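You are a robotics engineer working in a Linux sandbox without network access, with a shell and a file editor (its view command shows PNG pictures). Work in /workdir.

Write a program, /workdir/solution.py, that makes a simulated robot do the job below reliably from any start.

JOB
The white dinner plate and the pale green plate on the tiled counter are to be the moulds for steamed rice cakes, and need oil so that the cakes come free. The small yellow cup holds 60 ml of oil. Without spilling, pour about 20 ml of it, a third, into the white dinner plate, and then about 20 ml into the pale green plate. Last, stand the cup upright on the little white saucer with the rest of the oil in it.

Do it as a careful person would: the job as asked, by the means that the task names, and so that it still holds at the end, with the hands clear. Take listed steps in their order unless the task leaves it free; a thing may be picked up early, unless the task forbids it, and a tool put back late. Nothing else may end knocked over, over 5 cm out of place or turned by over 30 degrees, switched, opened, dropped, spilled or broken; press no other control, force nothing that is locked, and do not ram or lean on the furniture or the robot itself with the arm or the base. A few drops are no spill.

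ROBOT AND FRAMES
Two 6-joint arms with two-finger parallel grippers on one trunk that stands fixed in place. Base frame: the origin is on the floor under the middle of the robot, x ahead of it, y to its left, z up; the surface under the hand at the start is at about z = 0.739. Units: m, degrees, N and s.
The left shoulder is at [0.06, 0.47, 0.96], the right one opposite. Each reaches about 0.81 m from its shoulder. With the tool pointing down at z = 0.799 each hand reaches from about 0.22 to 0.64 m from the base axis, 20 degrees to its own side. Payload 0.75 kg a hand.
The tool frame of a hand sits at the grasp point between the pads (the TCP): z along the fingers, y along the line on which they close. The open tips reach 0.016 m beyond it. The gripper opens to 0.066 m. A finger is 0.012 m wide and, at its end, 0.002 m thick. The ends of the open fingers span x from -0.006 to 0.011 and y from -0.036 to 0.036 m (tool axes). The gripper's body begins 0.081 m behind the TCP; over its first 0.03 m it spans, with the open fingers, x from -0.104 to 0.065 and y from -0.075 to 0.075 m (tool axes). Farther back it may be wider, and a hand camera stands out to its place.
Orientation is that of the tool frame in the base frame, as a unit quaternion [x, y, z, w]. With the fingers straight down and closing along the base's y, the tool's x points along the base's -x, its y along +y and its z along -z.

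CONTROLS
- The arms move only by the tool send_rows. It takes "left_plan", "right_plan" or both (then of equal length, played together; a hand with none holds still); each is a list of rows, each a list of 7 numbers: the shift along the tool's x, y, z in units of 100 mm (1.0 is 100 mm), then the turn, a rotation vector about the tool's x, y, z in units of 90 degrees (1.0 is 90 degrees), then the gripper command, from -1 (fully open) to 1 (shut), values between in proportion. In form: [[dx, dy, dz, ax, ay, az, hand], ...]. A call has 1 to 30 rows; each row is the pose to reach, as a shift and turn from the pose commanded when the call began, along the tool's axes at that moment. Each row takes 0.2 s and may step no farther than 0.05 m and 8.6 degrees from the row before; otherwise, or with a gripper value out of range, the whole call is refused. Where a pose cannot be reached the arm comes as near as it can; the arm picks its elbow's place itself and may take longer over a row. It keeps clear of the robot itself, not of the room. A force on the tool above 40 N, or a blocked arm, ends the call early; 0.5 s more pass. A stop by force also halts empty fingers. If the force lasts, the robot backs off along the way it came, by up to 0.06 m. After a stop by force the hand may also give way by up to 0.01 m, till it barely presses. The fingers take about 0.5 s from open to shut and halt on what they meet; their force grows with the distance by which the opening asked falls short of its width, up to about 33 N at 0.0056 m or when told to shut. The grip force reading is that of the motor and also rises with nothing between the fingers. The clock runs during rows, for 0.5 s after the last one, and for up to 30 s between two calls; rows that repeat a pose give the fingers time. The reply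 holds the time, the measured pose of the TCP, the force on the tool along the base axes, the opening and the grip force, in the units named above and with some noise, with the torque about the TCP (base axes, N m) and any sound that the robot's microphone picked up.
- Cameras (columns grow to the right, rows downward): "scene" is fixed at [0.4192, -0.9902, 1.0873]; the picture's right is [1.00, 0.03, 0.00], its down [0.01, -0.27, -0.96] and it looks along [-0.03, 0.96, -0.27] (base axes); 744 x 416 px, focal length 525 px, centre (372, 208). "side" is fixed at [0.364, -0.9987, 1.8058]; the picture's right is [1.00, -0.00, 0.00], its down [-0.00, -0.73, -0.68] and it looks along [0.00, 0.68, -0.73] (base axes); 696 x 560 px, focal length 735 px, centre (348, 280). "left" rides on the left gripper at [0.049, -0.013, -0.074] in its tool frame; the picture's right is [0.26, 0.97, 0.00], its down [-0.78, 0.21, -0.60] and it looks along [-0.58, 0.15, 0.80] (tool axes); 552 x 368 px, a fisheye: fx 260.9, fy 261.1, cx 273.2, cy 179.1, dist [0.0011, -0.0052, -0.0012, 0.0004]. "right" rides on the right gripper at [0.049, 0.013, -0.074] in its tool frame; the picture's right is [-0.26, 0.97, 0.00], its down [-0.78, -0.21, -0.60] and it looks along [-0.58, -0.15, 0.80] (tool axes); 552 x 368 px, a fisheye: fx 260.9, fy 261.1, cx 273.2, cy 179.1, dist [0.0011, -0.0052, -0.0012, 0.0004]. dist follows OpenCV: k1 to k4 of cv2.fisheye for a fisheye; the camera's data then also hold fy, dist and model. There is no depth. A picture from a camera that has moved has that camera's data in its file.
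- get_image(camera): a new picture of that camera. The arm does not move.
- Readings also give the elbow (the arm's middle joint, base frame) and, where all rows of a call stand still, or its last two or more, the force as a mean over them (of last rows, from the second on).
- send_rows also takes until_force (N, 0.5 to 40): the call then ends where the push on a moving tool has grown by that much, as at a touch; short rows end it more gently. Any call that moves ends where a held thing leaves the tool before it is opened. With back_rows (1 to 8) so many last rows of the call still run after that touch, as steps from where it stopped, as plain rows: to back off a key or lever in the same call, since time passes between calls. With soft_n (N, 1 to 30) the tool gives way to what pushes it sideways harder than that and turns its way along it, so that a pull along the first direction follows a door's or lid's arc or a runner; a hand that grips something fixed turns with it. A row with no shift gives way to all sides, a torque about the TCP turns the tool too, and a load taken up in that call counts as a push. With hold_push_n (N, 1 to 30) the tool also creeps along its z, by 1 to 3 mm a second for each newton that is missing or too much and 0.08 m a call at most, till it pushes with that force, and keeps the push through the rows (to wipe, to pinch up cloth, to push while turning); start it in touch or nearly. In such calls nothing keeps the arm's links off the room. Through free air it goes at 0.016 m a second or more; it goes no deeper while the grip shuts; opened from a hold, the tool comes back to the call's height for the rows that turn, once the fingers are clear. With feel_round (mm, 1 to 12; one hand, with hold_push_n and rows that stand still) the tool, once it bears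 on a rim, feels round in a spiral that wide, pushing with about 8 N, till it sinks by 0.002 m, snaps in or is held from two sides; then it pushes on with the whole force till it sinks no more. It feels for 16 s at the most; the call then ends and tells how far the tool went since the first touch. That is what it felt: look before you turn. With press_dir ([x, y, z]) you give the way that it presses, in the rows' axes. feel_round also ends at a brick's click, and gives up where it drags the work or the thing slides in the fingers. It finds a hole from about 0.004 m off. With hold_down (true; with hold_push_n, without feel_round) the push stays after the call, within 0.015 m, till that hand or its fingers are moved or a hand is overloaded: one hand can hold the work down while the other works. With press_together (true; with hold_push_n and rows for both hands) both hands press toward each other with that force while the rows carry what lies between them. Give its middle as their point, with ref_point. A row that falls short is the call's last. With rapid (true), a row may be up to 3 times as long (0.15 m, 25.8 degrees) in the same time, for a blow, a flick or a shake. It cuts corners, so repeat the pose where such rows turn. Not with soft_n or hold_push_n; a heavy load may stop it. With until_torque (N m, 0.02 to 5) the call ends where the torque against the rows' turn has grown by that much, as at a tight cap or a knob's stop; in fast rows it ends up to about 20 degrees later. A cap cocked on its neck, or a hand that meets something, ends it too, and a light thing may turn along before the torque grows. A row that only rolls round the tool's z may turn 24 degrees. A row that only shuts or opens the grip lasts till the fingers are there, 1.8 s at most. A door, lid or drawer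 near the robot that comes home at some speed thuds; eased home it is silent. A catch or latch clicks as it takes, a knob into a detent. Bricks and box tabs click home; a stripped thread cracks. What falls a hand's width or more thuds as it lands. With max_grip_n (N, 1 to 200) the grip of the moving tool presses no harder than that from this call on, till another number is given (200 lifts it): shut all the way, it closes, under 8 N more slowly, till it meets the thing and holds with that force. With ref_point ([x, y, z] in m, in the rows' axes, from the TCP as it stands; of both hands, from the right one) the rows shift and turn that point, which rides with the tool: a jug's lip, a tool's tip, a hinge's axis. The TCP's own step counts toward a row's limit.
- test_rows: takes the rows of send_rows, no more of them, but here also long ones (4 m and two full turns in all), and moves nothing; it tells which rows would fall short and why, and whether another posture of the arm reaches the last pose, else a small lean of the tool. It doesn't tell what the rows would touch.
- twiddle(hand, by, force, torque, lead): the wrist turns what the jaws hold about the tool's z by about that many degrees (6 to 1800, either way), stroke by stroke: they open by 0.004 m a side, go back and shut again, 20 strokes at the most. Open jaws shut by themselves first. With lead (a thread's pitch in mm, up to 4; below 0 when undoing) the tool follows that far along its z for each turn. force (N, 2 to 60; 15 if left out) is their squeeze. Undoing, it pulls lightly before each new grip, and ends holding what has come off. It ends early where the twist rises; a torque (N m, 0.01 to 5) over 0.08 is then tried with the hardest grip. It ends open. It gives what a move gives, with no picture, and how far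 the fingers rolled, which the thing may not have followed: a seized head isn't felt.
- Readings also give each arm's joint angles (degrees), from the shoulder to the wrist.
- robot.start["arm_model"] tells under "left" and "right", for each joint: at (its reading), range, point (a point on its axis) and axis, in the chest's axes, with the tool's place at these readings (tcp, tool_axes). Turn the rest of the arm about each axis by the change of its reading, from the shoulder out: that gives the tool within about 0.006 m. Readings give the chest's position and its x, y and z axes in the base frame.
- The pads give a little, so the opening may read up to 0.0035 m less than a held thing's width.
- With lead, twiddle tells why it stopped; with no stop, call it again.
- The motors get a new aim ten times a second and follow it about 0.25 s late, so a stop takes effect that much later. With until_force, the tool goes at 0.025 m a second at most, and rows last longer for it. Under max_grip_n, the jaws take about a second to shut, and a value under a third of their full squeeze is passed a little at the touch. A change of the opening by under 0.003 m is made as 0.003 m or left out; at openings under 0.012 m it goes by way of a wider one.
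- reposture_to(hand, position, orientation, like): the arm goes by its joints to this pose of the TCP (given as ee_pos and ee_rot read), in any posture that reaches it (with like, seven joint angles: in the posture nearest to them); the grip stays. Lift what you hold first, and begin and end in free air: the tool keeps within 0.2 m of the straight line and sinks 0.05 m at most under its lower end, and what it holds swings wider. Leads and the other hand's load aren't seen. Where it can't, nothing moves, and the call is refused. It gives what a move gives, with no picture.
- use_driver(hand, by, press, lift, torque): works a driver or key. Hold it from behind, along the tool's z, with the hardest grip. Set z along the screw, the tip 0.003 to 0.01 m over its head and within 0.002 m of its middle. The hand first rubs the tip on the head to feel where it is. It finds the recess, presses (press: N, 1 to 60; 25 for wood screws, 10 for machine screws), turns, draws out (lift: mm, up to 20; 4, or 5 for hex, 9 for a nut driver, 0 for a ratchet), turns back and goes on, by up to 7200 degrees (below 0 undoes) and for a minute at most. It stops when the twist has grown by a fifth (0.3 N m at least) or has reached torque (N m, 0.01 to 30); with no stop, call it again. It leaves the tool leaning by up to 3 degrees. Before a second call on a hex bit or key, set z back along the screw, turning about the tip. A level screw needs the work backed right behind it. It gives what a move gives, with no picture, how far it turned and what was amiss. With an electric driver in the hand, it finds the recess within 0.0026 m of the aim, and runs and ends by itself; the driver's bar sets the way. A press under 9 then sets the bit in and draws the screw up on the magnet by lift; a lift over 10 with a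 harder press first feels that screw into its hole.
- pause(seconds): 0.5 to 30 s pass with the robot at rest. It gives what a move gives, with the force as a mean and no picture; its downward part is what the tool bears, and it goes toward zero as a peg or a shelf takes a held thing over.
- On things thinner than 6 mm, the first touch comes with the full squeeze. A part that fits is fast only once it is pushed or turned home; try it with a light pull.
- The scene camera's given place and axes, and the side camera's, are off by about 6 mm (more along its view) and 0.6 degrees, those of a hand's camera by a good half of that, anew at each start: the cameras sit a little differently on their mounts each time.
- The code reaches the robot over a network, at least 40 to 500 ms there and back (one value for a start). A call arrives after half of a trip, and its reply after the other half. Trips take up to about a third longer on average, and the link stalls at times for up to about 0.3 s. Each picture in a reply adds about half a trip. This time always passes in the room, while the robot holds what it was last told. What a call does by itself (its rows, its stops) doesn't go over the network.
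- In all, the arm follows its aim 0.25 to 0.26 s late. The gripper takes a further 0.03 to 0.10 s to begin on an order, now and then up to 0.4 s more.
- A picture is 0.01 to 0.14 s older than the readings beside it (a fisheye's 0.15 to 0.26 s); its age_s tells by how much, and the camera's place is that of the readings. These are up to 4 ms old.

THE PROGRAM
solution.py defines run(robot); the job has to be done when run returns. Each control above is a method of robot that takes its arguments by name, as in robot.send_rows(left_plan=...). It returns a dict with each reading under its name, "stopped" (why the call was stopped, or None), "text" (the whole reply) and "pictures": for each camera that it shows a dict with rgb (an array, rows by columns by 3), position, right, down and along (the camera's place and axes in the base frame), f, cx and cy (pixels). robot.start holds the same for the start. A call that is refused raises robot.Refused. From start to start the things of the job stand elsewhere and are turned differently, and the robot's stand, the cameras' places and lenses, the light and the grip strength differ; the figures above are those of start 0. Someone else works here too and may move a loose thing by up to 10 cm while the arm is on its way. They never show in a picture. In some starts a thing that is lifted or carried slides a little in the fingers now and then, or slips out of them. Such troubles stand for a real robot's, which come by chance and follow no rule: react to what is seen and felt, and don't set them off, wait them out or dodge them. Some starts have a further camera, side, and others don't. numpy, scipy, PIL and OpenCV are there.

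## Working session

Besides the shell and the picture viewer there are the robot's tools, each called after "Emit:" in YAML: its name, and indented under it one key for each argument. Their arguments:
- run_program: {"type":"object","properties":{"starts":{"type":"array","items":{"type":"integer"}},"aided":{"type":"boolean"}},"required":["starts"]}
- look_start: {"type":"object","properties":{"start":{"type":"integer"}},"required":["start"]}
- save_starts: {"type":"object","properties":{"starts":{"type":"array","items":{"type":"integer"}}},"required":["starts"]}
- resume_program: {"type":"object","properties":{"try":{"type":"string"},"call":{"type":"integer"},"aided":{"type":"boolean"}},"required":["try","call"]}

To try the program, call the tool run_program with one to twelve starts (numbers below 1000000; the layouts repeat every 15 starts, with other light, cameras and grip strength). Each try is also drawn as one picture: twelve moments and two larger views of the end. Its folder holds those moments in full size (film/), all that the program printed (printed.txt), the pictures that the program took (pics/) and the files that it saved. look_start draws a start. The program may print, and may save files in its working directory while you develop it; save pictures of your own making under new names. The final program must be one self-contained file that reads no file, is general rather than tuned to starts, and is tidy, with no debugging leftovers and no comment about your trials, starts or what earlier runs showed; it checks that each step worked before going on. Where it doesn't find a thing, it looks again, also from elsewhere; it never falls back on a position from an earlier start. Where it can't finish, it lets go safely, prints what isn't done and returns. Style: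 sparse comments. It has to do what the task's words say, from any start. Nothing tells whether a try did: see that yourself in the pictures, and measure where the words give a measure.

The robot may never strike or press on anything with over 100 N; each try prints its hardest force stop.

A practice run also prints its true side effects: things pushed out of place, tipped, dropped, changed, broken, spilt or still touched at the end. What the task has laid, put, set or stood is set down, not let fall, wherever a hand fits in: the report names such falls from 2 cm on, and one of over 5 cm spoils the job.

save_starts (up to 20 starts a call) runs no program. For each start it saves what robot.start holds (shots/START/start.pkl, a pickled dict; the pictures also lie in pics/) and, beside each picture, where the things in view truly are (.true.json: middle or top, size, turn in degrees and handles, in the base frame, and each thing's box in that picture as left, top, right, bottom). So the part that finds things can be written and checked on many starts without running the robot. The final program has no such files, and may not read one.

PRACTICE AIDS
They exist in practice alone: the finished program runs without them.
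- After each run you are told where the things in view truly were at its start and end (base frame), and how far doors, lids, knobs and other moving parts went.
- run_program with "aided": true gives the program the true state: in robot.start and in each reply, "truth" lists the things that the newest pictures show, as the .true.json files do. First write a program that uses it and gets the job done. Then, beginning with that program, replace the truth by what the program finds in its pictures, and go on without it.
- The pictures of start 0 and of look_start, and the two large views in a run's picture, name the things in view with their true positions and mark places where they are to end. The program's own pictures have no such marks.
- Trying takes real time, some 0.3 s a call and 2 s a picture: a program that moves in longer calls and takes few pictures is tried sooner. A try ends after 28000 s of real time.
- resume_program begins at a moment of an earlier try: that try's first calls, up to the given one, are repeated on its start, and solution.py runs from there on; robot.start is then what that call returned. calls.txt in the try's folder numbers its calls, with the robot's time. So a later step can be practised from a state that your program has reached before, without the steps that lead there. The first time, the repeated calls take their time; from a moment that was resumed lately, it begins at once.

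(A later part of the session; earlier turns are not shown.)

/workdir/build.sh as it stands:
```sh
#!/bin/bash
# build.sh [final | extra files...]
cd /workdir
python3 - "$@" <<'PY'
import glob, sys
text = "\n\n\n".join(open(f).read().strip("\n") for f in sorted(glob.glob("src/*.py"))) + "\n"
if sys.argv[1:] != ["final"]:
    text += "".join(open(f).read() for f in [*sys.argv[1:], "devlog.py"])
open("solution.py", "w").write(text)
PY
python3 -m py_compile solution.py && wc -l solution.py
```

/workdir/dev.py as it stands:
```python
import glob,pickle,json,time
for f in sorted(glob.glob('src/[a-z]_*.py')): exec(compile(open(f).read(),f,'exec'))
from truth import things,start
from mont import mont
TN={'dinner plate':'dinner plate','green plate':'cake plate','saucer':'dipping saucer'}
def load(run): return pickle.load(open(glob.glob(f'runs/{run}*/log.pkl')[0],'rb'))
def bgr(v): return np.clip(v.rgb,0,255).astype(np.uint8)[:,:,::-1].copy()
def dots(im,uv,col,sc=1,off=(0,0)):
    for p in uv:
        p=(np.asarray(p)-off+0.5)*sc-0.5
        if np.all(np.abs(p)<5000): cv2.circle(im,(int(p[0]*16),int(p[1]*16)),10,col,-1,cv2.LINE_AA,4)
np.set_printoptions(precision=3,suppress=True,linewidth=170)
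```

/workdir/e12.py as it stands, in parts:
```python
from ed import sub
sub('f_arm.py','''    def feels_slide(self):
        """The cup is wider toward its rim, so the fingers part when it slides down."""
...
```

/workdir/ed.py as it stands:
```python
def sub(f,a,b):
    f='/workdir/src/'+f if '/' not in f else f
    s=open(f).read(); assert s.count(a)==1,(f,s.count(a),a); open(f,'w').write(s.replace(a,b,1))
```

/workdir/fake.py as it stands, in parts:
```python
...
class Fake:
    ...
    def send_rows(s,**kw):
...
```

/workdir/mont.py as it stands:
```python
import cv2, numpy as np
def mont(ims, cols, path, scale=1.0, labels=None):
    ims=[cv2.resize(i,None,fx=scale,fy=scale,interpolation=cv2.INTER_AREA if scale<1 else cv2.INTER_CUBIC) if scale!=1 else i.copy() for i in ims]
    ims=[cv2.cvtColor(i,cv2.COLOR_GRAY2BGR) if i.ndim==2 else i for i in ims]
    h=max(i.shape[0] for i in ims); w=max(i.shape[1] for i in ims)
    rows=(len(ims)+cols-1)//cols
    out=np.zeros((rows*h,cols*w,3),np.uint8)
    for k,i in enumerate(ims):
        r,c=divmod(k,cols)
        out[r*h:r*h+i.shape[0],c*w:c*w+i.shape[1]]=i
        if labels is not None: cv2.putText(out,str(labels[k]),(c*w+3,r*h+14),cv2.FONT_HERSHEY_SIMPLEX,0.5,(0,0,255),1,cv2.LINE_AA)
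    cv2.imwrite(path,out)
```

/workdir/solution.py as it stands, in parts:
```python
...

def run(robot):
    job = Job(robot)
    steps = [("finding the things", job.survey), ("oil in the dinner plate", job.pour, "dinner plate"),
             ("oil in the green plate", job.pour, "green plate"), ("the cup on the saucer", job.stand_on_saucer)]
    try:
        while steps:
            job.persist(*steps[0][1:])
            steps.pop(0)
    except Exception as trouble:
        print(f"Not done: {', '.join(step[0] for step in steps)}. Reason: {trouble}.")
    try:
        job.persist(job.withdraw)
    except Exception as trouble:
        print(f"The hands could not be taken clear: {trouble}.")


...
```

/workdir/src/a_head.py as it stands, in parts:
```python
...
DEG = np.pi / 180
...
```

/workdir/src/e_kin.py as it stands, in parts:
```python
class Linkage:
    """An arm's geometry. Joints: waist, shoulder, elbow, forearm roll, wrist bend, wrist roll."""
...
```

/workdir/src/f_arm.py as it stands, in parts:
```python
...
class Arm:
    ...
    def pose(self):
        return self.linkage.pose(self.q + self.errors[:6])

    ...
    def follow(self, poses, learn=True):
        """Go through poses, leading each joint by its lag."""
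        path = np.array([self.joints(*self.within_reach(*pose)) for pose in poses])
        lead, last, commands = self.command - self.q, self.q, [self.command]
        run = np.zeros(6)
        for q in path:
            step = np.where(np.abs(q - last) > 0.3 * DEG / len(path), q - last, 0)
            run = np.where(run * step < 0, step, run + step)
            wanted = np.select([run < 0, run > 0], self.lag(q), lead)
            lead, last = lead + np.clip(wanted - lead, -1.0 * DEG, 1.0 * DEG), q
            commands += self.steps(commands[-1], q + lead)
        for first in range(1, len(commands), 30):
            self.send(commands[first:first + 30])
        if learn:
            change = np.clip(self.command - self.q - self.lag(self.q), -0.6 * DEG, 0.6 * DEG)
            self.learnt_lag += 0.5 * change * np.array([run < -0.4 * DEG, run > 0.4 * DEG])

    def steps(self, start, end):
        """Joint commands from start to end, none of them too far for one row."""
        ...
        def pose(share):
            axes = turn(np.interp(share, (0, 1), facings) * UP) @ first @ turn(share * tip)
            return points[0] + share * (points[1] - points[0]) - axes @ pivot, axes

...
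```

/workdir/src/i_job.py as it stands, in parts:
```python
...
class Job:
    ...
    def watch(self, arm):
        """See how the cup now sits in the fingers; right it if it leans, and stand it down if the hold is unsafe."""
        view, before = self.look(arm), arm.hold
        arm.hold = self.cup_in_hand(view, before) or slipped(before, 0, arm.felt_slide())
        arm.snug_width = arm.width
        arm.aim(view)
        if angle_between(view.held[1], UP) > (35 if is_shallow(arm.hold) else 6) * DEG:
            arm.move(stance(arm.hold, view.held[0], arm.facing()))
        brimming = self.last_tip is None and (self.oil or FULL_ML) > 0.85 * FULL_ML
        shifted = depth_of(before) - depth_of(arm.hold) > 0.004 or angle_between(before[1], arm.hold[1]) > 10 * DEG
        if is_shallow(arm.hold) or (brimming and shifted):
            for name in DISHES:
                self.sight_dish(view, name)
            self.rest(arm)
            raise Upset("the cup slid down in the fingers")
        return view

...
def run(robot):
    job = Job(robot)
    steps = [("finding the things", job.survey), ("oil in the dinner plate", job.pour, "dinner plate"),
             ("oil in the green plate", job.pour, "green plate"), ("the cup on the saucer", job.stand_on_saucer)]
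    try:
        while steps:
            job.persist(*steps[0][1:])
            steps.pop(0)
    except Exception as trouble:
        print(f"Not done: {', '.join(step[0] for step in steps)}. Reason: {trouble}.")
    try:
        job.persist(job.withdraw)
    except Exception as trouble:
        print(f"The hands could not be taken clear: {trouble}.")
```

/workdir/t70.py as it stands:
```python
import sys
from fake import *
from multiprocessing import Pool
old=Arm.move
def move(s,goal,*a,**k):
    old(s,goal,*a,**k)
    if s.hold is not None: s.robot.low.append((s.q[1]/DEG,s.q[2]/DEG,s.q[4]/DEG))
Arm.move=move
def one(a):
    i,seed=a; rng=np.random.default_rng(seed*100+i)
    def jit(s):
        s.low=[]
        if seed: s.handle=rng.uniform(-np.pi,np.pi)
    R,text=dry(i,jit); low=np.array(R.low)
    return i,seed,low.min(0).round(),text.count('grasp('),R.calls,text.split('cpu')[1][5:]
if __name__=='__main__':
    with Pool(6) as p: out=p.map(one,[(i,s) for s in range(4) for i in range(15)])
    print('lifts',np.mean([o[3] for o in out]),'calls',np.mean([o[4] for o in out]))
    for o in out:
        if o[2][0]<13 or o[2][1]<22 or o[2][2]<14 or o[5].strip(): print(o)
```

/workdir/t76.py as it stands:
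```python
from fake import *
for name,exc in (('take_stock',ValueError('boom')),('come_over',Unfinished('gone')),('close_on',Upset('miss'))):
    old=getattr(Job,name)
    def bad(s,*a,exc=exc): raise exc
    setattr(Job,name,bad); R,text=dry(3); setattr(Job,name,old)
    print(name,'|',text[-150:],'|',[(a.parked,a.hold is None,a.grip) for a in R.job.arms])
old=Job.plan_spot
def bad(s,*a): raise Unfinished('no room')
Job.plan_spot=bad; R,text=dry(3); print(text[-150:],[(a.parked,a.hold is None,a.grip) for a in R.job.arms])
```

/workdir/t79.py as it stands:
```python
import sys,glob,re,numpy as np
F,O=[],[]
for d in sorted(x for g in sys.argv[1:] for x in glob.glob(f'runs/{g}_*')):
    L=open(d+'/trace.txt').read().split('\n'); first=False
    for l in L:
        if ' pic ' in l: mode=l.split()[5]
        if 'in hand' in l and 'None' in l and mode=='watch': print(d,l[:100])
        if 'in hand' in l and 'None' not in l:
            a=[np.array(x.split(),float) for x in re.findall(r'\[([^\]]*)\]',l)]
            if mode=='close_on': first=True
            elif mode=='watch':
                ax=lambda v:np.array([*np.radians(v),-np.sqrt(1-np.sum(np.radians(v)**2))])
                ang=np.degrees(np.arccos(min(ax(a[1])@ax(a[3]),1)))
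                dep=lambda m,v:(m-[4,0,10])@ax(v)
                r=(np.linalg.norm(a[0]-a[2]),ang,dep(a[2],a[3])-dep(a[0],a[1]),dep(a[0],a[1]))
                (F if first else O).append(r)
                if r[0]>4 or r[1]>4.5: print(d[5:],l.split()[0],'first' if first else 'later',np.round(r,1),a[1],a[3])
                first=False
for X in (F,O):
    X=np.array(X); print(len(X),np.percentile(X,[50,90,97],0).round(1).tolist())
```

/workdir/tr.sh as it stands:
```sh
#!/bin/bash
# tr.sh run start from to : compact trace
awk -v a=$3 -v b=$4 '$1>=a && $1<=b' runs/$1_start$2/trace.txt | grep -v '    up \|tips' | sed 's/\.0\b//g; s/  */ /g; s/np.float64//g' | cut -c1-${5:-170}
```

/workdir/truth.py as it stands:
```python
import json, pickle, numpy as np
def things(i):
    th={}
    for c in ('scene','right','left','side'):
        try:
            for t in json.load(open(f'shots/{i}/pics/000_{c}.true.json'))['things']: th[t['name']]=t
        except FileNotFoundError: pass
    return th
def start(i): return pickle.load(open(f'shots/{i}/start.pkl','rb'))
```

```bash
cd /workdir && for s in 25 26 62 83 86 120; do echo == $s; grep -h "STOCK\|EXC\|REST\|TIP" runs/033_start$s/trace.txt | sed 's/np.float64//g; s/  */ /g; s/the cup slid down in the fingers/slid/; s/dinner plate/d/; s/green plate/g/; s/facing.*//; s/{.*//' | cut -c1-80 | tr '\n' ';'; echo; done; python3 t79.py 033 | cut -c1-110; grep -n "not between" runs/033_start86/trace.txt; grep -n "slid in" runs/033_start120/trace.txt
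```

```text
== 25
 19 32.3 STOCK oil 58.7 ; 39 65.2 TIP right ; 46 88.1 STOCK oil 38.8 ; 82 149.5 STOCK oil 39.6 ; 91 166.4 TIP left ; 98 190.3 STOCK oil 21.0 ;135 257.8 REST;148 282.9 EXC come_over Upset('slid');
== 26
 19 27.6 STOCK oil 59.0 ; 41 58.0 TIP right ; 48 79.5 STOCK oil 38.8 ; 85 134.8 STOCK oil 39.3 ; 93 147.0 TIP left ;100 169.7 STOCK oil 20.9 ;134 221.6 REST;147 244.0 EXC come_over Upset('slid');
== 62
 44 69.9 REST; 56 88.3 EXC close_on Upset('slid'); 72 105.4 STOCK oil 58.5 ; 87 125.8 TIP right ; 96 148.9 STOCK oil 45.3 ; 98 151.2 TIP right ;105 171.6 STOCK oil 38.8 ;137 218.4 STOCK oil 38.8 ;147 233.9 TIP left ;154 256.2 STOCK oil 22.5 ;156 258.3 TIP left ;163 280.0 STOCK oil 19.9 ;
== 83
 19 35.1 STOCK oil 58.9 ; 37 67.8 TIP right ; 44 91.9 STOCK oil 37.9 ; 79 156.7 STOCK oil 38.7 ; 87 173.1 TIP left ; 94 198.7 STOCK oil 20.3 ;124 261.3 REST;137 290.1 EXC close_on Upset('slid');154 317.4 REST;167 344.0 EXC come_over Upset('slid');
== 86
 18 30.4 REST; 30 52.3 EXC close_on Upset('slid'); 38 62.3 EXC close_on Upset('the cup is not between the fingers'); 60 93.3 STOCK oil 58.4 ; 82 128.3 TIP right ; 89 150.5 STOCK oil 38.4 ;126 212.4 STOCK oil 38.9 ;135 228.0 TIP left ;142 251.8 STOCK oil 19.8 ;
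== 120
 20 28.4 STOCK oil 59.6 ; 39 54.3 TIP right ; 46 75.6 STOCK oil 39.6 ; 82 132.6 REST; 95 153.5 EXC close_on Upset('slid');112 177.8 STOCK oil 39.5 ;117 184.9 EXC come_over Upset('the cup slid in the fingers');121 186.2 STOCK oil 39.6 ;126 193.6 TIP left ;133 215.8 STOCK oil 20.6 ;
033_start120 82 first [21.   6.3 21.   7. ] [ 6.  -1.3] [-0.1  0.2]
033_start25 135 later [29.9  8.8 30.1 -5.2] [-35.   -1.8] [-27.8  -0.1]
033_start26 134 later [28.6  4.  28.7 -3.9] [-22.8  -0.6] [-19.2   0.4]
033_start62 44 first [18.2  7.2 17.9 10.3] [-1.4  2. ] [-8.4  0.3]
033_start62 93 later [ 2.8  6.8 -1.  28.2] [-1.2  0.2] [-8.   0.4]
033_start82 121 first [ 4.   1.8  1.7 23.9] [-32.    0.5] [-30.5   0.1]
033_start83 87 later [ 2.5  6.1 -0.4 26.3] [-14.4  -0.3] [-8.4 -0.3]
033_start83 124 first [19.4 11.4 19.3  4.9] [-44.7  -2.2] [-36.9  -0.1]
033_start83 154 later [17.5 12.2 16.3  9.5] [-42.8  -1.7] [-33.8  -1. ]
033_start86 18 first [14.7 11.4 13.6 12.6] [ 3.1 -1.5] [-8.2  0.1]
033_start86 81 later [ 3.6  5.6 -0.4 27.5] [-6.2  0.3] [-11.7   0.3]
44 [[0.5, 0.5, 0.1, 26.5], [3.4, 1.7, 1.4, 30.6], [19.1, 10.2, 18.9, 31.9]]
171 [[0.1, 0.1, -0.0, 29.6], [1.6, 2.5, 0.1, 30.9], [3.5, 4.3, 0.3, 32.5]]
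82: 38   62.3 EXC close_on Upset('the cup is not between the fingers')
186:117  184.9 EXC come_over Upset('the cup slid in the fingers')
```

```bash
cd /workdir && ./tr.sh 033 86 17 60 150; echo; ./tr.sh 033 120 112 122 150
```

```text
 17 30.4 move right n=6 to [451 2 801] err [1.5 -0.2 -0.4] [-0.4 0 -0.1] q [52 18 28 -4 71 17] lead [0.1 3.4 1.5 0.1 -1 0.2] w 0.0496
 18 30.4 pic 7 right watch ([0.452, -0.019, 0.771], -95, 11)
 18 30.4 in hand ('[8.7 -0.1 -2.4]', '[3.1 -1.5]') guess [5.3 0 -16.7] [-8.2 0.1]
 18 30.4 REST
 19 32.5 move right n=2 to [453 1 801] err [0.5 1.2 3.1] [0.3 -0.2 0] q [52 18 28 -4 71 17] lead [0.1 3.3 1.8 0 -1.1 0.2] w 0.0496
 20 34.6 move right n=7 to [453 1 797] err [1.1 2 -0.4] [0.3 -0.2 0.1] q [52 17 27 -4 71 17] lead [0.1 0.4 1.2 -0 -0.6 0.3] w 0.0496
 21 36.3 move right n=5 to [453 1 793] err [2.7 3.4 4.1] [0.6 -0.4 -0.5] q [52 17 27 -4 71 17] lead [0.1 3.4 2.1 -0.1 -1 -0.1] w 0.0496
 22 38.7 move right n=8 to [453 1 789] err [2.3 2.9 8] [0.9 -0.7 0] q [52 18 28 -4 69 17] lead [0.1 2.3 0.4 -0.1 -0.1 -0] w 0.0496
 23 41.2 move right n=9 to [453 1 785] err [3.3 3.8 11.2] [0.7 -0.9 -0.1] q [52 17 27 -5 70 17] lead [0 -0.5 1.7 0.1 -0.7 -0.2] w 0.0496
 26 43.7 pic 8 right rest ([0.456, -0.013, 0.768], -95, 10)
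 26 43.7 in hand ('[8.4 -0.1 -2.6]', '[1.7 -1.5]') guess [8.7 -0.1 -2.4] [3.1 -1.5]
 27 46.8 move right n=9 to [465 14 788] err [1.4 1.6 6.5] [-0 -0.2 0.2] q [52 9 11 -5 78 17] lead [-0.1 1 3.7 0.1 -2.4 0.2] w 0.0499
 27 46.8 put cup [459 10 796]
 30 52.3 move right n=7 to [455 8 886] err [2.2 2.5 18.7] [1.1 -0.9 0.2] q [52 19 10 -4 87 16] lead [0.2 2.5 4.6 -0.1 -2.7 0.4] w 0.0661
 30 52.3 EXC close_on Upset('the cup slid down in the fingers')
 31 53.7 PLAN grasp dinner plate right lean 12 facing -141 handle -96
 32 55.4 move right n=4 to [432 -11 878] err [-0.6 0.2 15.8] [0.7 -0.8 0.1] q [53 36 45 -5 67 13] lead [0.1 0.5 1 0.1 -0.9 -0.1] w 0.0661
 33 55.4 pic 9 right pick_up ([0.462, -0.008, 0.767], -94, 0)
 33 55.4 cup seen [461 11 795] [461 11 795] raw err [-2 0 1] err [-2 -0 0] map [-2 0] sd 3.3 dq [-0.8 -0.5 -0.5 1.6 1.4 0.8]
 33 55.4 cup True handle -93
 34 57.6 move right n=5 to [454 5 829] err [-1.4 3 19.4] [0.9 -0.9 0.1] q [52 26 35 -4 66 9] lead [-0.4 -2.1 0.2 0.5 -0.9 -0.3] w 0.0661
 35 57.6 pic 10 right pick_up ([0.462, -0.008, 0.767], -94, 0)
 35 57.6 cup seen [461 10 794] [460 10 794] raw err [-3 -0 -0] err [-3 -1 -0] map [-3 -0] sd 1.8 dq [-0.8 -0.5 -0.5 1.7 1.4 0.8]
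 35 57.6 cup True handle -93
 35 57.6 CLOSE ON [460 10 794]
 36 60.4 move right n=8 to [461 11 784] err [2.1 3.7 14.9] [1.1 -0.6 0.1] q [52 19 30 -3 64 8] lead [-0.2 -1.6 0.7 0.2 -0.9 -0] w 0.0661
 38 62.3 pic 11 right close_on ([0.462, -0.008, 0.767], -94, 0)
 38 62.3 in hand ('[6.9 -0.2 3.5]', '[-12.7 0.7]') guess [6 -1.4 3.8] [-13.3 0.5]
 38 62.3 EXC close_on Upset('the cup is not between the fingers')
 40 66.3 move right n=7 to [449 1 884] err [-0.3 2.5 13.4] [1 -0.7 0.1] q [52 31 36 -3 69 9] lead [0 0.8 0.8 0.1 -0.6 -0] w 0.0661
 40 66.3 PLAN grasp dinner plate right lean 12 facing -138 handle -93
 41 67.8 move right n=3 to [435 -13 878] err [0.8 2.5 13.1] [1 -1 0.2] q [52 35 44 -4 66 9] lead [0 0.4 0.8 0.1 -0.6 0] w 0.0661
 42 67.8 pic 12 right pick_up ([0.462, -0.008, 0.767], -94, 0)
 42 67.8 cup seen [461 11 795] [460 11 795] raw err [-3 -0 0] err [-3 -0 0] map [-3 -0] sd 3.1 dq [-0.8 -0.5 -0.5 1.7 1.5 0.8]
 42 67.8 cup True handle -93
 43 70 move right n=5 to [454 5 829] err [0.5 -0.6 9.7] [0.7 -0.2 0.1] q [52 25 36 -3 65 8] lead [-0 -2.1 -0.4 0 -0.3 0.2] w 0.0661
 44 70 pic 13 right pick_up ([0.462, -0.008, 0.767], -94, 0)
 44 70 cup seen [460 10 794] [460 10 794] raw err [-3 -1 -1] err [-3 -1 -1] map [-3 -1] sd 1.7 dq [-0.8 -0.5 -0.5 1.7 1.5 0.8]
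 44 70 cup True handle -93
 44 70 CLOSE ON [460 10 794]
 45 72.9 move right n=8 to [460 11 784] err [2.9 3 10.5] [1 -0.6 0.3] q [51 18 30 -3 63 8] lead [0.1 -1.7 0.8 -0.3 -0.8 0.5] w 0.0661
 47 74.6 pic 14 right close_on ([0.462, -0.008, 0.767], -94, 0)
 47 74.6 in hand ('[5.9 0.5 -0.8]', '[-12.6 0.5]') guess [5.1 -0.3 -0.6] [-13.1 0.3]
 50 81 move right n=6 to [455 7 808] err [1.5 3.8 9.5] [0.7 -0.8 0.3] q [52 22 33 -4 64 9] lead [-0 0.9 1.5 0.1 -0.7 0.1] w 0.0661
 51 82.9 move right n=6 to [459 11 784] err [-2.1 2.3 5.6] [0.5 0.1 -0] q [52 18 32 -3 63 9] lead [-0.3 -2 0.3 0.1 -0.8 -0.1] w 0.0661
 53 84.7 pic 15 right close_on ([0.462, -0.008, 0.767], -94, 0)
 53 84.7 in hand ('[-0.1 -2.9 -4.6]', '[-11.9 0.5]') guess [-0.2 -3 -4.6] [-12.3 0.4]
 57 93.3 move right n=6 to [462 13 799] err [3 3.5 9] [0.5 -0.3 0.3] q [51 17 26 -3 67 8] lead [-0.1 2.5 3 -0.1 -2.1 0.3] w 0.0493
 58 93.3 pic 16 right watch ([0.464, -0.004, 0.798], -93, 1)
 58 93.3 in hand ('[1.6 0.3 -17.2]', '[-11.7 0.3]') guess [0.9 -0 -16.9] [-12 0.3]
 59 93.3 pic 17 right watch ([0.464, -0.004, 0.798], -93, 1)
 59 93.3 in hand ('[1.6 0.2 -17.3]', '[-11.7 0.3]') guess [1.6 0.3 -17.2] [-11.7 0.3]
 59 93.3 level 58.4
 60 93.3 pic 18 right watch ([0.464, -0.004, 0.798], -93, 1)
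 60 93.3 in hand ('[1.6 0.2 -17.2]', '[-11.7 0.3]') guess [1.6 0.2 -17.3] [-11.7 0.3]
 60 93.3 level 58.4
 60 93.3 STOCK oil 58.4 {'dinner plate': 0, 'green plate': 0}

112 177.8 pic 25 left watch ([0.385, -0.012, 0.79], -42, 0)
112 177.8 in hand ('[5 -0 -20.5]', '[-0.1 -0.1]') guess [5 -0 -20.5] [-0.1 -0.2]
112 177.8 level 39.5
112 177.8 STOCK oil 39.5 {'dinner plate': 20, 'green plate': 0}
113 180.2 move left n=3 to [376 -1 801] err [0.5 -1 0.8] [-0 0 -0] q [-58 24 40 3 75 115] lead [-0 2.8 0.5 -0 -0.6 -0.1] w 0.0482
114 181.7 move left n=5 to [385 29 802] err [0.8 -2.6 2.5] [-0.3 -0.1 -0.2] q [-55 29 50 3 70 117] lead [0.1 2.6 1.2 0 -0.6 0.1] w 0.0482
115 183.3 move left n=5 to [394 58 802] err [0 -0.7 2.3] [0.1 -0.1 -0.2] q [-53 33 58 3 66 118] lead [0.2 2.3 0.9 -0.2 -0.7 0.1] w 0.0479
116 184.9 move left n=5 to [404 88 803] err [-0.6 -0.7 1.3] [-0.1 0.3 -0] q [-50 36 64 3 63 119] lead [0.1 2.2 1 0.2 -0.9 -0.1] w 0.0482
117 184.9 pic 26 left watch ([0.413, 0.078, 0.795], -37, 0)
117 184.9 in hand ('[5 -0 -20.6]', '[-0.1 -0.2]') guess [5 -0 -20.5] [-0.1 -0.1]
117 184.9 EXC come_over Upset('the cup slid in the fingers')
118 186.2 move left n=2 to [403 88 804] err [-0.3 0.3 -0.5] [-0.3 0.1 0] q [-50 37 65 3 63 119] lead [-0 2.1 0.7 0.5 -0.5 -0.4] w 0.0482
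119 186.2 pic 27 left watch ([0.413, 0.079, 0.795], -37, 0)
119 186.2 in hand ('[5 -0 -20.6]', '[-0.1 -0.2]') guess [5 -0 -20.6] [-0.1 -0.2]
120 186.2 pic 28 left watch ([0.413, 0.079, 0.795], -37, 0)
120 186.2 in hand ('[5 -0 -20.6]', '[-0.1 -0.2]') guess [5 -0 -20.6] [-0.1 -0.2]
120 186.2 level 39.6
121 186.2 pic 29 left watch ([0.413, 0.079, 0.795], -37, 0)
121 186.2 in hand ('[5 -0 -20.6]', '[-0.1 -0.2]') guess [5 -0 -20.6] [-0.1 -0.2]
121 186.2 level 39.6
121 186.2 STOCK oil 39.6 {'dinner plate': 20, 'green plate': 0}
122 188.9 move left n=5 to [412 118 803] err [-0.3 0.3 0.5] [-0 -0.5 -0.4] q [-47 40 70 3 60 121] lead [0.2 1.8 0.4 0.2 -0.1 -0.1] w 0.0482
```

```bash
cd /workdir && cat > t82.py <<'E'
import pickle,sys
from dev import *
L=pickle.load(open(f'runs/{sys.argv[1]}/log.pkl','rb'))
st=pickle.load(open('shots/11/start.pkl','rb')) if 0 else start(int(sys.argv[1].split('start')[1])%15)
print([ (j['range']) for j in st['arm_model']['right']['joints']] if 'joints' in st['arm_model']['right'] else st['arm_model']['right'])
for e in L:
    if e['kind']=='call' and int(sys.argv[2])<=e['call']<=int(sys.argv[3]) and e['name']=='send_rows':
        r=e['reply']; rows=np.array(e['kw']['right_plan'])
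        print(e['call'],r['t'],len(rows),np.round(rows[-1],3).tolist(),r['right_ee_pos'],r['right_joint angles'],r['right_ft_force'],[k for k in r if not k.startswith(('left_','right_','chest'))])
    if e['kind']=='move' and int(sys.argv[2])<=e['call']<=int(sys.argv[3]): print('     cmd',np.round(e['command']/DEG,1),'q',np.round(e['q']/DEG,1))
E
python3 t82.py 033_start86 22 34 | cut -c1-260; cat src/e_kin.py
```

```text
{'at': [50.67, 10.18, 0.0, 84.17, -0.01, 86.3, 50.58], 'range': [[-175.0, 175.0], [-104.0, 70.0], [0.0, 0.0], [2.0, 178.0], [-175.0, 175.0], [-105.0, 126.0], [-175.0, 175.0]], 'point': [[0.06, -0.47, -0.0481], [0.06, -0.47, 0.0], [0.06, -0.47, 0.0], [0.1308, -
22 38.7 8 [0.007, 0.001, 0.039, 0.0, -0.0, -0.005, -0.25] [0.455, 0.0092, 0.7997] [51.8, 61.3, 0.0, 39.5, -4.3, 69.4, 17.0] [22.4, 27.5, -5.0] ['stopped', 't', "right joints allow a turn about the tool's z of", 'truth']
     cmd [51.9 19.8 28.8 -4.5 69.1 17. ] q [51.8 17.6 28.4 -4.3 69.2 17.1]
23 41.2 9 [0.172, -0.022, 0.346, 0.011, 0.037, -0.003, -0.25] [0.456, 0.0101, 0.7989] [51.9, 62.0, 0.0, 38.3, -4.6, 70.0, 17.2] [-15.2, -18.9, 9.6] ['stopped', 't', "right joints allow a turn about the tool's z of", 'truth']
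     cmd [51.9 16.4 29.  -4.5 69.  17.1] q [51.9 16.9 27.3 -4.6 69.7 17.3]
24 42.4 2 [-0.107, 0.008, -0.172, -0.004, -0.021, 0.004, -0.25] [0.4573, 0.0116, 0.8019] [51.9, 62.5, 0.0, 36.6, -4.6, 71.0, 17.2] [-19.3, -24.7, 0.2] ['stopped', 't', "right joints allow a turn about the tool's z of", 'truth']
25 43.7 3 [0.0, 0.0, 0.0, 0.0, 0.0, 0.0, -0.25] [0.4573, 0.0118, 0.8005] [51.9, 62.7, 0.0, 36.4, -4.6, 71.0, 17.2] [6.4, 9.5, 1.0] ['stopped', 't', "right joints allow a turn about the tool's z of", 'truth']
27 46.8 9 [-0.076, 0.012, 0.164, 0.003, 0.007, 0.001, -0.25] [0.4667, 0.0205, 0.7977] [51.7, 69.7, 0.0, 23.0, -4.6, 77.1, 16.5] [-22.1, -28.4, 3.0] ['stopped', 't', "right joints allow a turn about the tool's z of", 'truth']
     cmd [51.7  9.7 14.8 -4.5 75.2 16.8] q [51.8  8.7 11.1 -4.6 77.5 16.7]
28 48.6 3 [0.0, 0.0, 0.0, 0.0, 0.0, 0.0, -0.25] [0.4664, 0.0205, 0.7978] [51.7, 69.8, 0.0, 22.9, -4.5, 77.3, 16.5] [-5.8, -7.1, -2.6] ['stopped', 't', "right joints allow a turn about the tool's z of", 'truth']
29 50.1 3 [0.0, 0.0, 0.0, 0.0, 0.0, 0.0, -1.0] [0.4673, 0.0213, 0.8039] [51.7, 69.6, 0.0, 22.0, -4.5, 77.9, 16.5] [-11.6, -15.5, 0.2] ['stopped', 't', "right joints allow a turn about the tool's z of", 'truth']
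30 52.3 7 [-0.131, 0.002, -1.213, -0.008, -0.029, 0.001, -1.0] [0.4576, 0.0153, 0.9076] [52.1, 60.1, 0.0, 21.4, -4.5, 86.8, 16.2] [17.6, 21.8, 0.8] ['stopped', 't', "right joints allow a turn about the tool's z of", 'truth']
     cmd [52.3 21.4 15.1 -4.5 83.9 16.6] q [52.1 18.8 10.5 -4.4 86.5 16.1]
31 53.7 3 [0.0, 0.0, 0.0, 0.0, 0.0, 0.0, -1.0] [0.4573, 0.0152, 0.9075] [52.1, 60.0, 0.0, 21.5, -4.5, 86.8, 16.2] [16.8, 21.3, 0.6] ['stopped', 't', "right joints allow a turn about the tool's z of", 'truth']
32 55.4 4 [0.353, -0.033, 0.054, -0.01, -0.021, -0.06, -1.0] [0.4315, -0.0069, 0.8969] [52.7, 43.3, 0.0, 55.9, -4.8, 66.9, 13.0] [16.2, 22.2, -0.1] ['stopped', 't', "right joints allow a turn about the tool's z of", 'truth']
     cmd [52.8 36.  45.7 -4.6 65.9 12.9] q [52.7 35.6 44.7 -4.7 66.8 13. ]
34 57.6 5 [-0.087, -0.01, 0.736, -0.007, 0.018, -0.031, -1.0] [0.4526, 0.0128, 0.8517] [52.0, 53.1, 0.0, 46.1, -3.9, 66.3, 8.9] [-18.2, -21.9, 0.3] ['stopped', 't', "right joints allow a turn about the tool's z of", 'truth']
     cmd [51.7 23.4 34.9 -3.4 65.5  8.6] q [52.  25.6 34.6 -3.9 66.4  8.9]

class Linkage:
    """An arm's geometry. Joints: waist, shoulder, elbow, forearm roll, wrist bend, wrist roll."""

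    def __init__(self, model, chest):
        point = np.array(model["point"], float)
        self.shoulder = point[1] + chest
        self.upper = np.linalg.norm(point[3] - point[1])
        self.fore = np.linalg.norm(point[5] - point[3])
        self.hand = np.linalg.norm(model["tcp"] - point[5])

    def joints(self, position, axes):
        """Joint angles for one tool pose or many; a pose too far away gives a straight elbow."""
        z = axes[..., 2]
        wrist = position - self.hand * z - self.shoulder
        reach = np.linalg.norm(wrist, axis=-1)
        waist = np.arctan2(wrist[..., 1], wrist[..., 0])
        straightness = (reach ** 2 - self.upper ** 2 - self.fore ** 2) / (2 * self.upper * self.fore)
        elbow = np.arccos(np.clip(straightness, -1, 1))
        shoulder = (np.arcsin(wrist[..., 2] / reach)
                    + np.arctan2(self.fore * np.sin(elbow), self.upper + self.fore * np.cos(elbow)))
        slope = (shoulder - elbow)[..., None]
        forearm = heading(waist) * np.cos(slope) + UP * np.sin(slope)
        level = heading(waist + np.pi / 2)
        hinge = unit(np.cross(forearm, z))
        return np.stack([waist, shoulder, elbow, twist(level, hinge, forearm),
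                         np.arccos(np.clip(np.sum(forearm * z, -1), -1, 1)), twist(hinge, axes[..., 1], z)], -1)

    def chain(self, q):
        """The tool's position and axes, and each joint's place and axis."""
        out, level = heading(q[0]), heading(q[0] + np.pi / 2)
        elbow = self.shoulder + self.upper * (out * np.cos(q[1]) + UP * np.sin(q[1]))
        forearm = out * np.cos(q[1] - q[2]) + UP * np.sin(q[1] - q[2])
        wrist = elbow + self.fore * forearm
        hinge = turn(forearm * q[3]) @ level
        z = turn(hinge * q[4]) @ forearm
        y = turn(z * q[5]) @ hinge
        return (wrist + self.hand * z, np.column_stack([np.cross(y, z), y, z]),
                np.array([self.shoulder, self.shoulder, elbow, wrist, wrist, wrist]),
                np.array([UP, -level, level, forearm, hinge, z]))

    def pose(self, q):
        return self.chain(q)[:2]
```

```bash
cd /workdir && python3 - <<'E'
import pickle
L=pickle.load(open('runs/033_start86/log.pkl','rb'))
calls=[e['kw'] for e in L if e['kind']=='call' and 27<=e['call']<=32]
open('solution.py','w').write('CALLS='+repr(calls)+'''
def run(robot):
    r=robot.test_rows(right_plan=CALLS[0]['right_plan']); print('TEST',r['text'][:700])
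    for kw in CALLS:
        r=robot.send_rows(**kw)
        print([l[:200] for l in r['text'].split(chr(10)) if not l.startswith(('left','chest','right_ft','right_elbow','right_ee_rot','right_gra','truth','right joints allow'))][:8])
''')
E
```

```text
(no output)
```

Emit:
resume_program:
  try: "033_start86"
  call: 26

```text
start 86: the program ran to its end; ended at 55 s after 7 calls; force stops 0; side effects: none; picture: runs/034_start86/film.png
truly, at the start (base frame, m): small cup middle [0.446, -0.022, 0.767], turned -98.0 degrees; dinner plate middle [0.421, -0.263, 0.749], turned 77.0 degrees; cake plate middle [0.393, 0.226, 0.75], turned 143.0 degrees; dipping saucer middle [0.612, -0.154, 0.75], turned 91.0 degrees; steel dipper middle [0.752, -0.138, 1.262], turned 0.0 degrees
truly, at the end (base frame, m): small cup middle [0.461, -0.009, 0.767], turned -95.0 degrees; dinner plate middle [0.421, -0.263, 0.749], turned 77.0 degrees; cake plate middle [0.393, 0.226, 0.75], turned 143.0 degrees; dipping saucer middle [0.612, -0.154, 0.75], turned 91.0 degrees; bag of garlic middle [0.689, 0.322, 1.16], turned -90.0 degrees; rice bowl middle [0.562, 0.475, 0.765], turned -60.0 degrees; plastic colander middle [0.666, 0.22, 0.774], turned -90.0 degrees; seasoning tub middle [0.62, 0.445, 1.331], turned -90.0 degrees; glass pot lid middle [0.695, 0.528, 0.843], turned -90.0 degrees; dish rag middle [0.692, -0.322, 0.763], its own corners [[0.717, -0.233, 0.742], [0.711, -0.369, 0.742], [0.731, -0.382, 0.844], [0.581, -0.25, 0.743]], 43% lying open; infrared hob dial middle [0.41, 0.699, 0.769], turned to 0.0 degrees (shut 0.0, open 180.0); small steel pot middle [0.695, 0.528, 0.78], turned -55.0 degrees
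truly, parts that move: kitchen tap spout turns from -45 (shut) to 25 (open) degrees: 0 at the start, 0 to 0 on the way, 0 at the end; kitchen tap lever turns from 0 (shut) to 50 (open) degrees: 0 at the start, 0 to 0 on the way, 0 at the end; infrared hob dial turns from 0 (shut) to 180 (open) degrees: 0 at the start, 0 to 0 on the way, 0 at the end
TEST every row is in reach
['t: 46.8', 'right_ee_pos: [0.4657, 0.0201, 0.7952]', 'right_grip_width: 0.0499', 'right_joint angles: [51.8, 69.8, 0.0, 23.3, -4.6, 77.0, 16.6]']
['t: 48.2', 'right_ee_pos: [0.4659, 0.0202, 0.7953]', 'right_mean force: [-18.98, -23.53, 3.59]', 'right_grip_width: 0.0499', 'right_joint angles: [51.8, 69.8, 0.0, 23.2, -4.6, 77.0, 16.5]']
['t: 49.7', 'right_ee_pos: [0.4661, 0.0202, 0.7956]', 'right_mean force: [-14.22, -17.54, 4.35]', 'right_grip_width: 0.0661', 'right_joint angles: [51.8, 69.9, 0.0, 23.2, -4.6, 77.0, 16.5]']
['t: 51.8', 'right_ee_pos: [0.4567, 0.0137, 0.8856]', 'right_grip_width: 0.0661', 'right_joint angles: [52.1, 60.7, 0.0, 24.2, -4.5, 84.8, 16.5]']
['t: 53.1', 'right_ee_pos: [0.4564, 0.0134, 0.8861]', 'right_mean force: [5.47, 6.38, -5.46]', 'right_grip_width: 0.0661', 'right_joint angles: [52.1, 60.7, 0.0, 24.2, -4.5, 84.9, 16.5]']
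['t: 54.7', 'right_ee_pos: [0.4313, -0.0091, 0.8772]', 'right_grip_width: 0.0661', 'right_joint angles: [52.6, 45.0, 0.0, 56.2, -4.7, 66.4, 12.9]']
```

```bash
cd /workdir && cat > t83.py <<'E'
import pickle,sys,glob
from dev import *
st=start(0); K={h:Linkage(st['arm_model'][h],np.array([0,0,.96])) for h in('left','right')}
E=[];F=[]
for d in sorted(x for g in sys.argv[1:] for x in glob.glob(f'runs/{g}_*')):
    L=pickle.load(open(d+'/log.pkl','rb')); big=[]
    for e in L:
        if e['kind']=='move' and e['learn']:
            m=(K[e['side']].pose(e['q'])[0]-K[e['side']].pose(e['path'][-1])[0])*1e3; E.append(np.linalg.norm(m))
            if E[-1]>9: big.append(f"{e['call']}{e['side'][0]}:{m[2]:.0f}/{E[-1]:.0f}")
        if e['kind']=='call' and e['name']=='send_rows':
            s='left' if 'left_plan' in e['kw'] else 'right'; f=np.linalg.norm(e['reply'][s+'_ft_force']); F.append(f)
            if f>32: big.append(f"F{e['call']}={f:.0f}")
    if big: print(d[5:],' '.join(big[:14]))
print(len(E),np.percentile(E,[50,90,99,99.8]).round(1),np.percentile(F,[50,90,99,99.8]).round(1))
E
python3 t83.py 027 028 032 033 | cut -c1-200
```

```text
027_start87 F13=35 F50=32
027_start89 F85=35 F159=32
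027_start90 F55=33 F57=32
027_start91 F52=33 F54=32 F116=32
027_start92 F5=33 F71=33
027_start95 F119=34
027_start96 F40=33
027_start98 95l:-10/10
028_start102 F19=32 F121=32
028_start104 31l:-10/11 F82=34 F84=34 129l:-9/9 F147=34
028_start105 F88=35 F90=34
028_start106 F53=34 F118=32
028_start108 F60=34 F62=32
028_start110 F120=33
028_start99 F5=32 F54=32 F56=34 65r:8/9 F102=33 F104=32 F174=33
032_start116 F18=34 F57=35
032_start120 56r:-9/9 F58=33
032_start15 F58=33
032_start18 28r:9/10 F160=33
032_start25 F125=33
032_start31 F52=32 F54=33
032_start62 F131=33 F209=33
032_start63 F88=34
033_start105 F70=34
033_start116 F22=32 F71=35 F73=34
033_start120 69r:-9/9 F92=32 F97=36 F98=35 F172=32
033_start18 F79=34 F81=32
033_start25 F21=33 F115=33 F150=32
033_start26 F21=32
033_start62 F74=33 F115=35 F201=34
033_start63 F81=32
033_start67 61r:-9/10 F133=32
033_start86 F22=36 F27=36 30r:19/19 32r:16/16 34r:19/20 36r:15/16 40r:14/14 41r:13/13 43r:10/10 45r:11/11 50r:10/10 57r:9/10 F61=34 61r:12/12
3403 [ 1.7  3.8  7.5 11.5] [16.5 25.6 32.2 34.6]
```

```bash
cd /workdir && cat > e13.py <<'E'
from ed import sub
sub('f_arm.py','''        if learn:
            change =''','''        if learn:
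            # A miss beyond what friction explains means that the arm's aim is not where it was thought to be.
            if np.linalg.norm(self.linkage.pose(self.q)[0] - self.linkage.pose(path[-1])[0]) > 0.013:
                self.command = self.q + lead
            change =''')
E
python3 e13.py && ./build.sh && python3 t70.py 2>&1 | tail -3 | cut -c1-220; python3 t76.py 2>&1 | tail -4 | cut -c1-100; ./build.sh final; cp solution.py final_035.py; python3 -m pyflakes solution.py 2>&1 | head; awk 'length>125' solution.py | wc -l; cat gauge_run.py
```

```text
1522 solution.py
lifts 3.216666666666667 calls 121.35
take_stock | 000 c0.0) | rows 139 calls 23 bend 57 jump 10 cpu 0.2  Not done: oil in the dinner plat
come_over | 000 c0.0) | rows 139 calls 23 bend 57 jump 10 cpu 0.2  Not done: oil in the dinner plate
close_on | 130 c0.0) | rows 194 calls 35 bend 66 jump 10 cpu 0.8  Not done: oil in the dinner plate,
l8 o130 c0.0) pour(r f-70 c0.0) | rows 300 calls 59 bend 45 jump 10 cpu 0.5  Not done: oil in the gr
1436 solution.py
python3.13: No module named pyflakes
0
"""Re-gauge the oil from a try's saved hand pictures: python3 gauge_run.py 019"""
import sys, glob, json, os
from multiprocessing import Pool
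from PIL import Image
exec("\n".join(open(f).read() for f in sorted(glob.glob('/workdir/src/*.py'))))
cv2.setNumThreads(1)
def pic(f):
    d = json.load(open(f[:-4] + '.json')); d['rgb'] = np.array(Image.open(f).convert('RGB')); return d
def one(d):
    gain = {s: View(pic(f'{d}/pics/000_{s}.png')).gain for s in ('left', 'right')}
    out = []
    for f in sorted(glob.glob(d + '/pics/*.png')):
        n, side = os.path.basename(f)[:-4].split('_')
        if side not in gain or n == '000': continue
        v = View(pic(f), gain[side]); s = 1 if side == 'left' else -1
        if v.position[2] > .95: continue
        u, _, vt = np.linalg.svd(np.array([[.26 * s, .97, 0], [-.78, .21 * s, -.6], [-.58, .15 * s, .8]]).T)
        axes = v.axes @ (u @ vt).T; position = v.position - axes @ [.049, -.013 * s, -.074]
        lean = np.arctan2(-(UP @ axes)[0], -(UP @ axes)[2])
        if abs(lean) > 24 * DEG: continue
        h = hold_at(lean)
        cup = track_cup(v, [(position + axes @ m, axes @ a) for m, a in (slipped(h, k * DEG, 0) for k in (0, -5, 5))], .012)
        if not is_cup(cup): continue
        R = swing(cup['axis'], UP); v.axes = R @ v.axes; v.position = cup['middle'] + R @ (v.position - cup['middle'])
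        depth = oil_depth(v, (cup['middle'], UP))
        out.append(f"{side[0]}{oil_under(depth):.0f}" if depth else '-')
    return d.split('_')[-1] + ' ' + ' '.join(out)
if __name__ == '__main__':
    with Pool(4) as p:
        for l in p.imap(one, sorted(glob.glob(f'/workdir/runs/{sys.argv[1]}_*'))): print(l)
```

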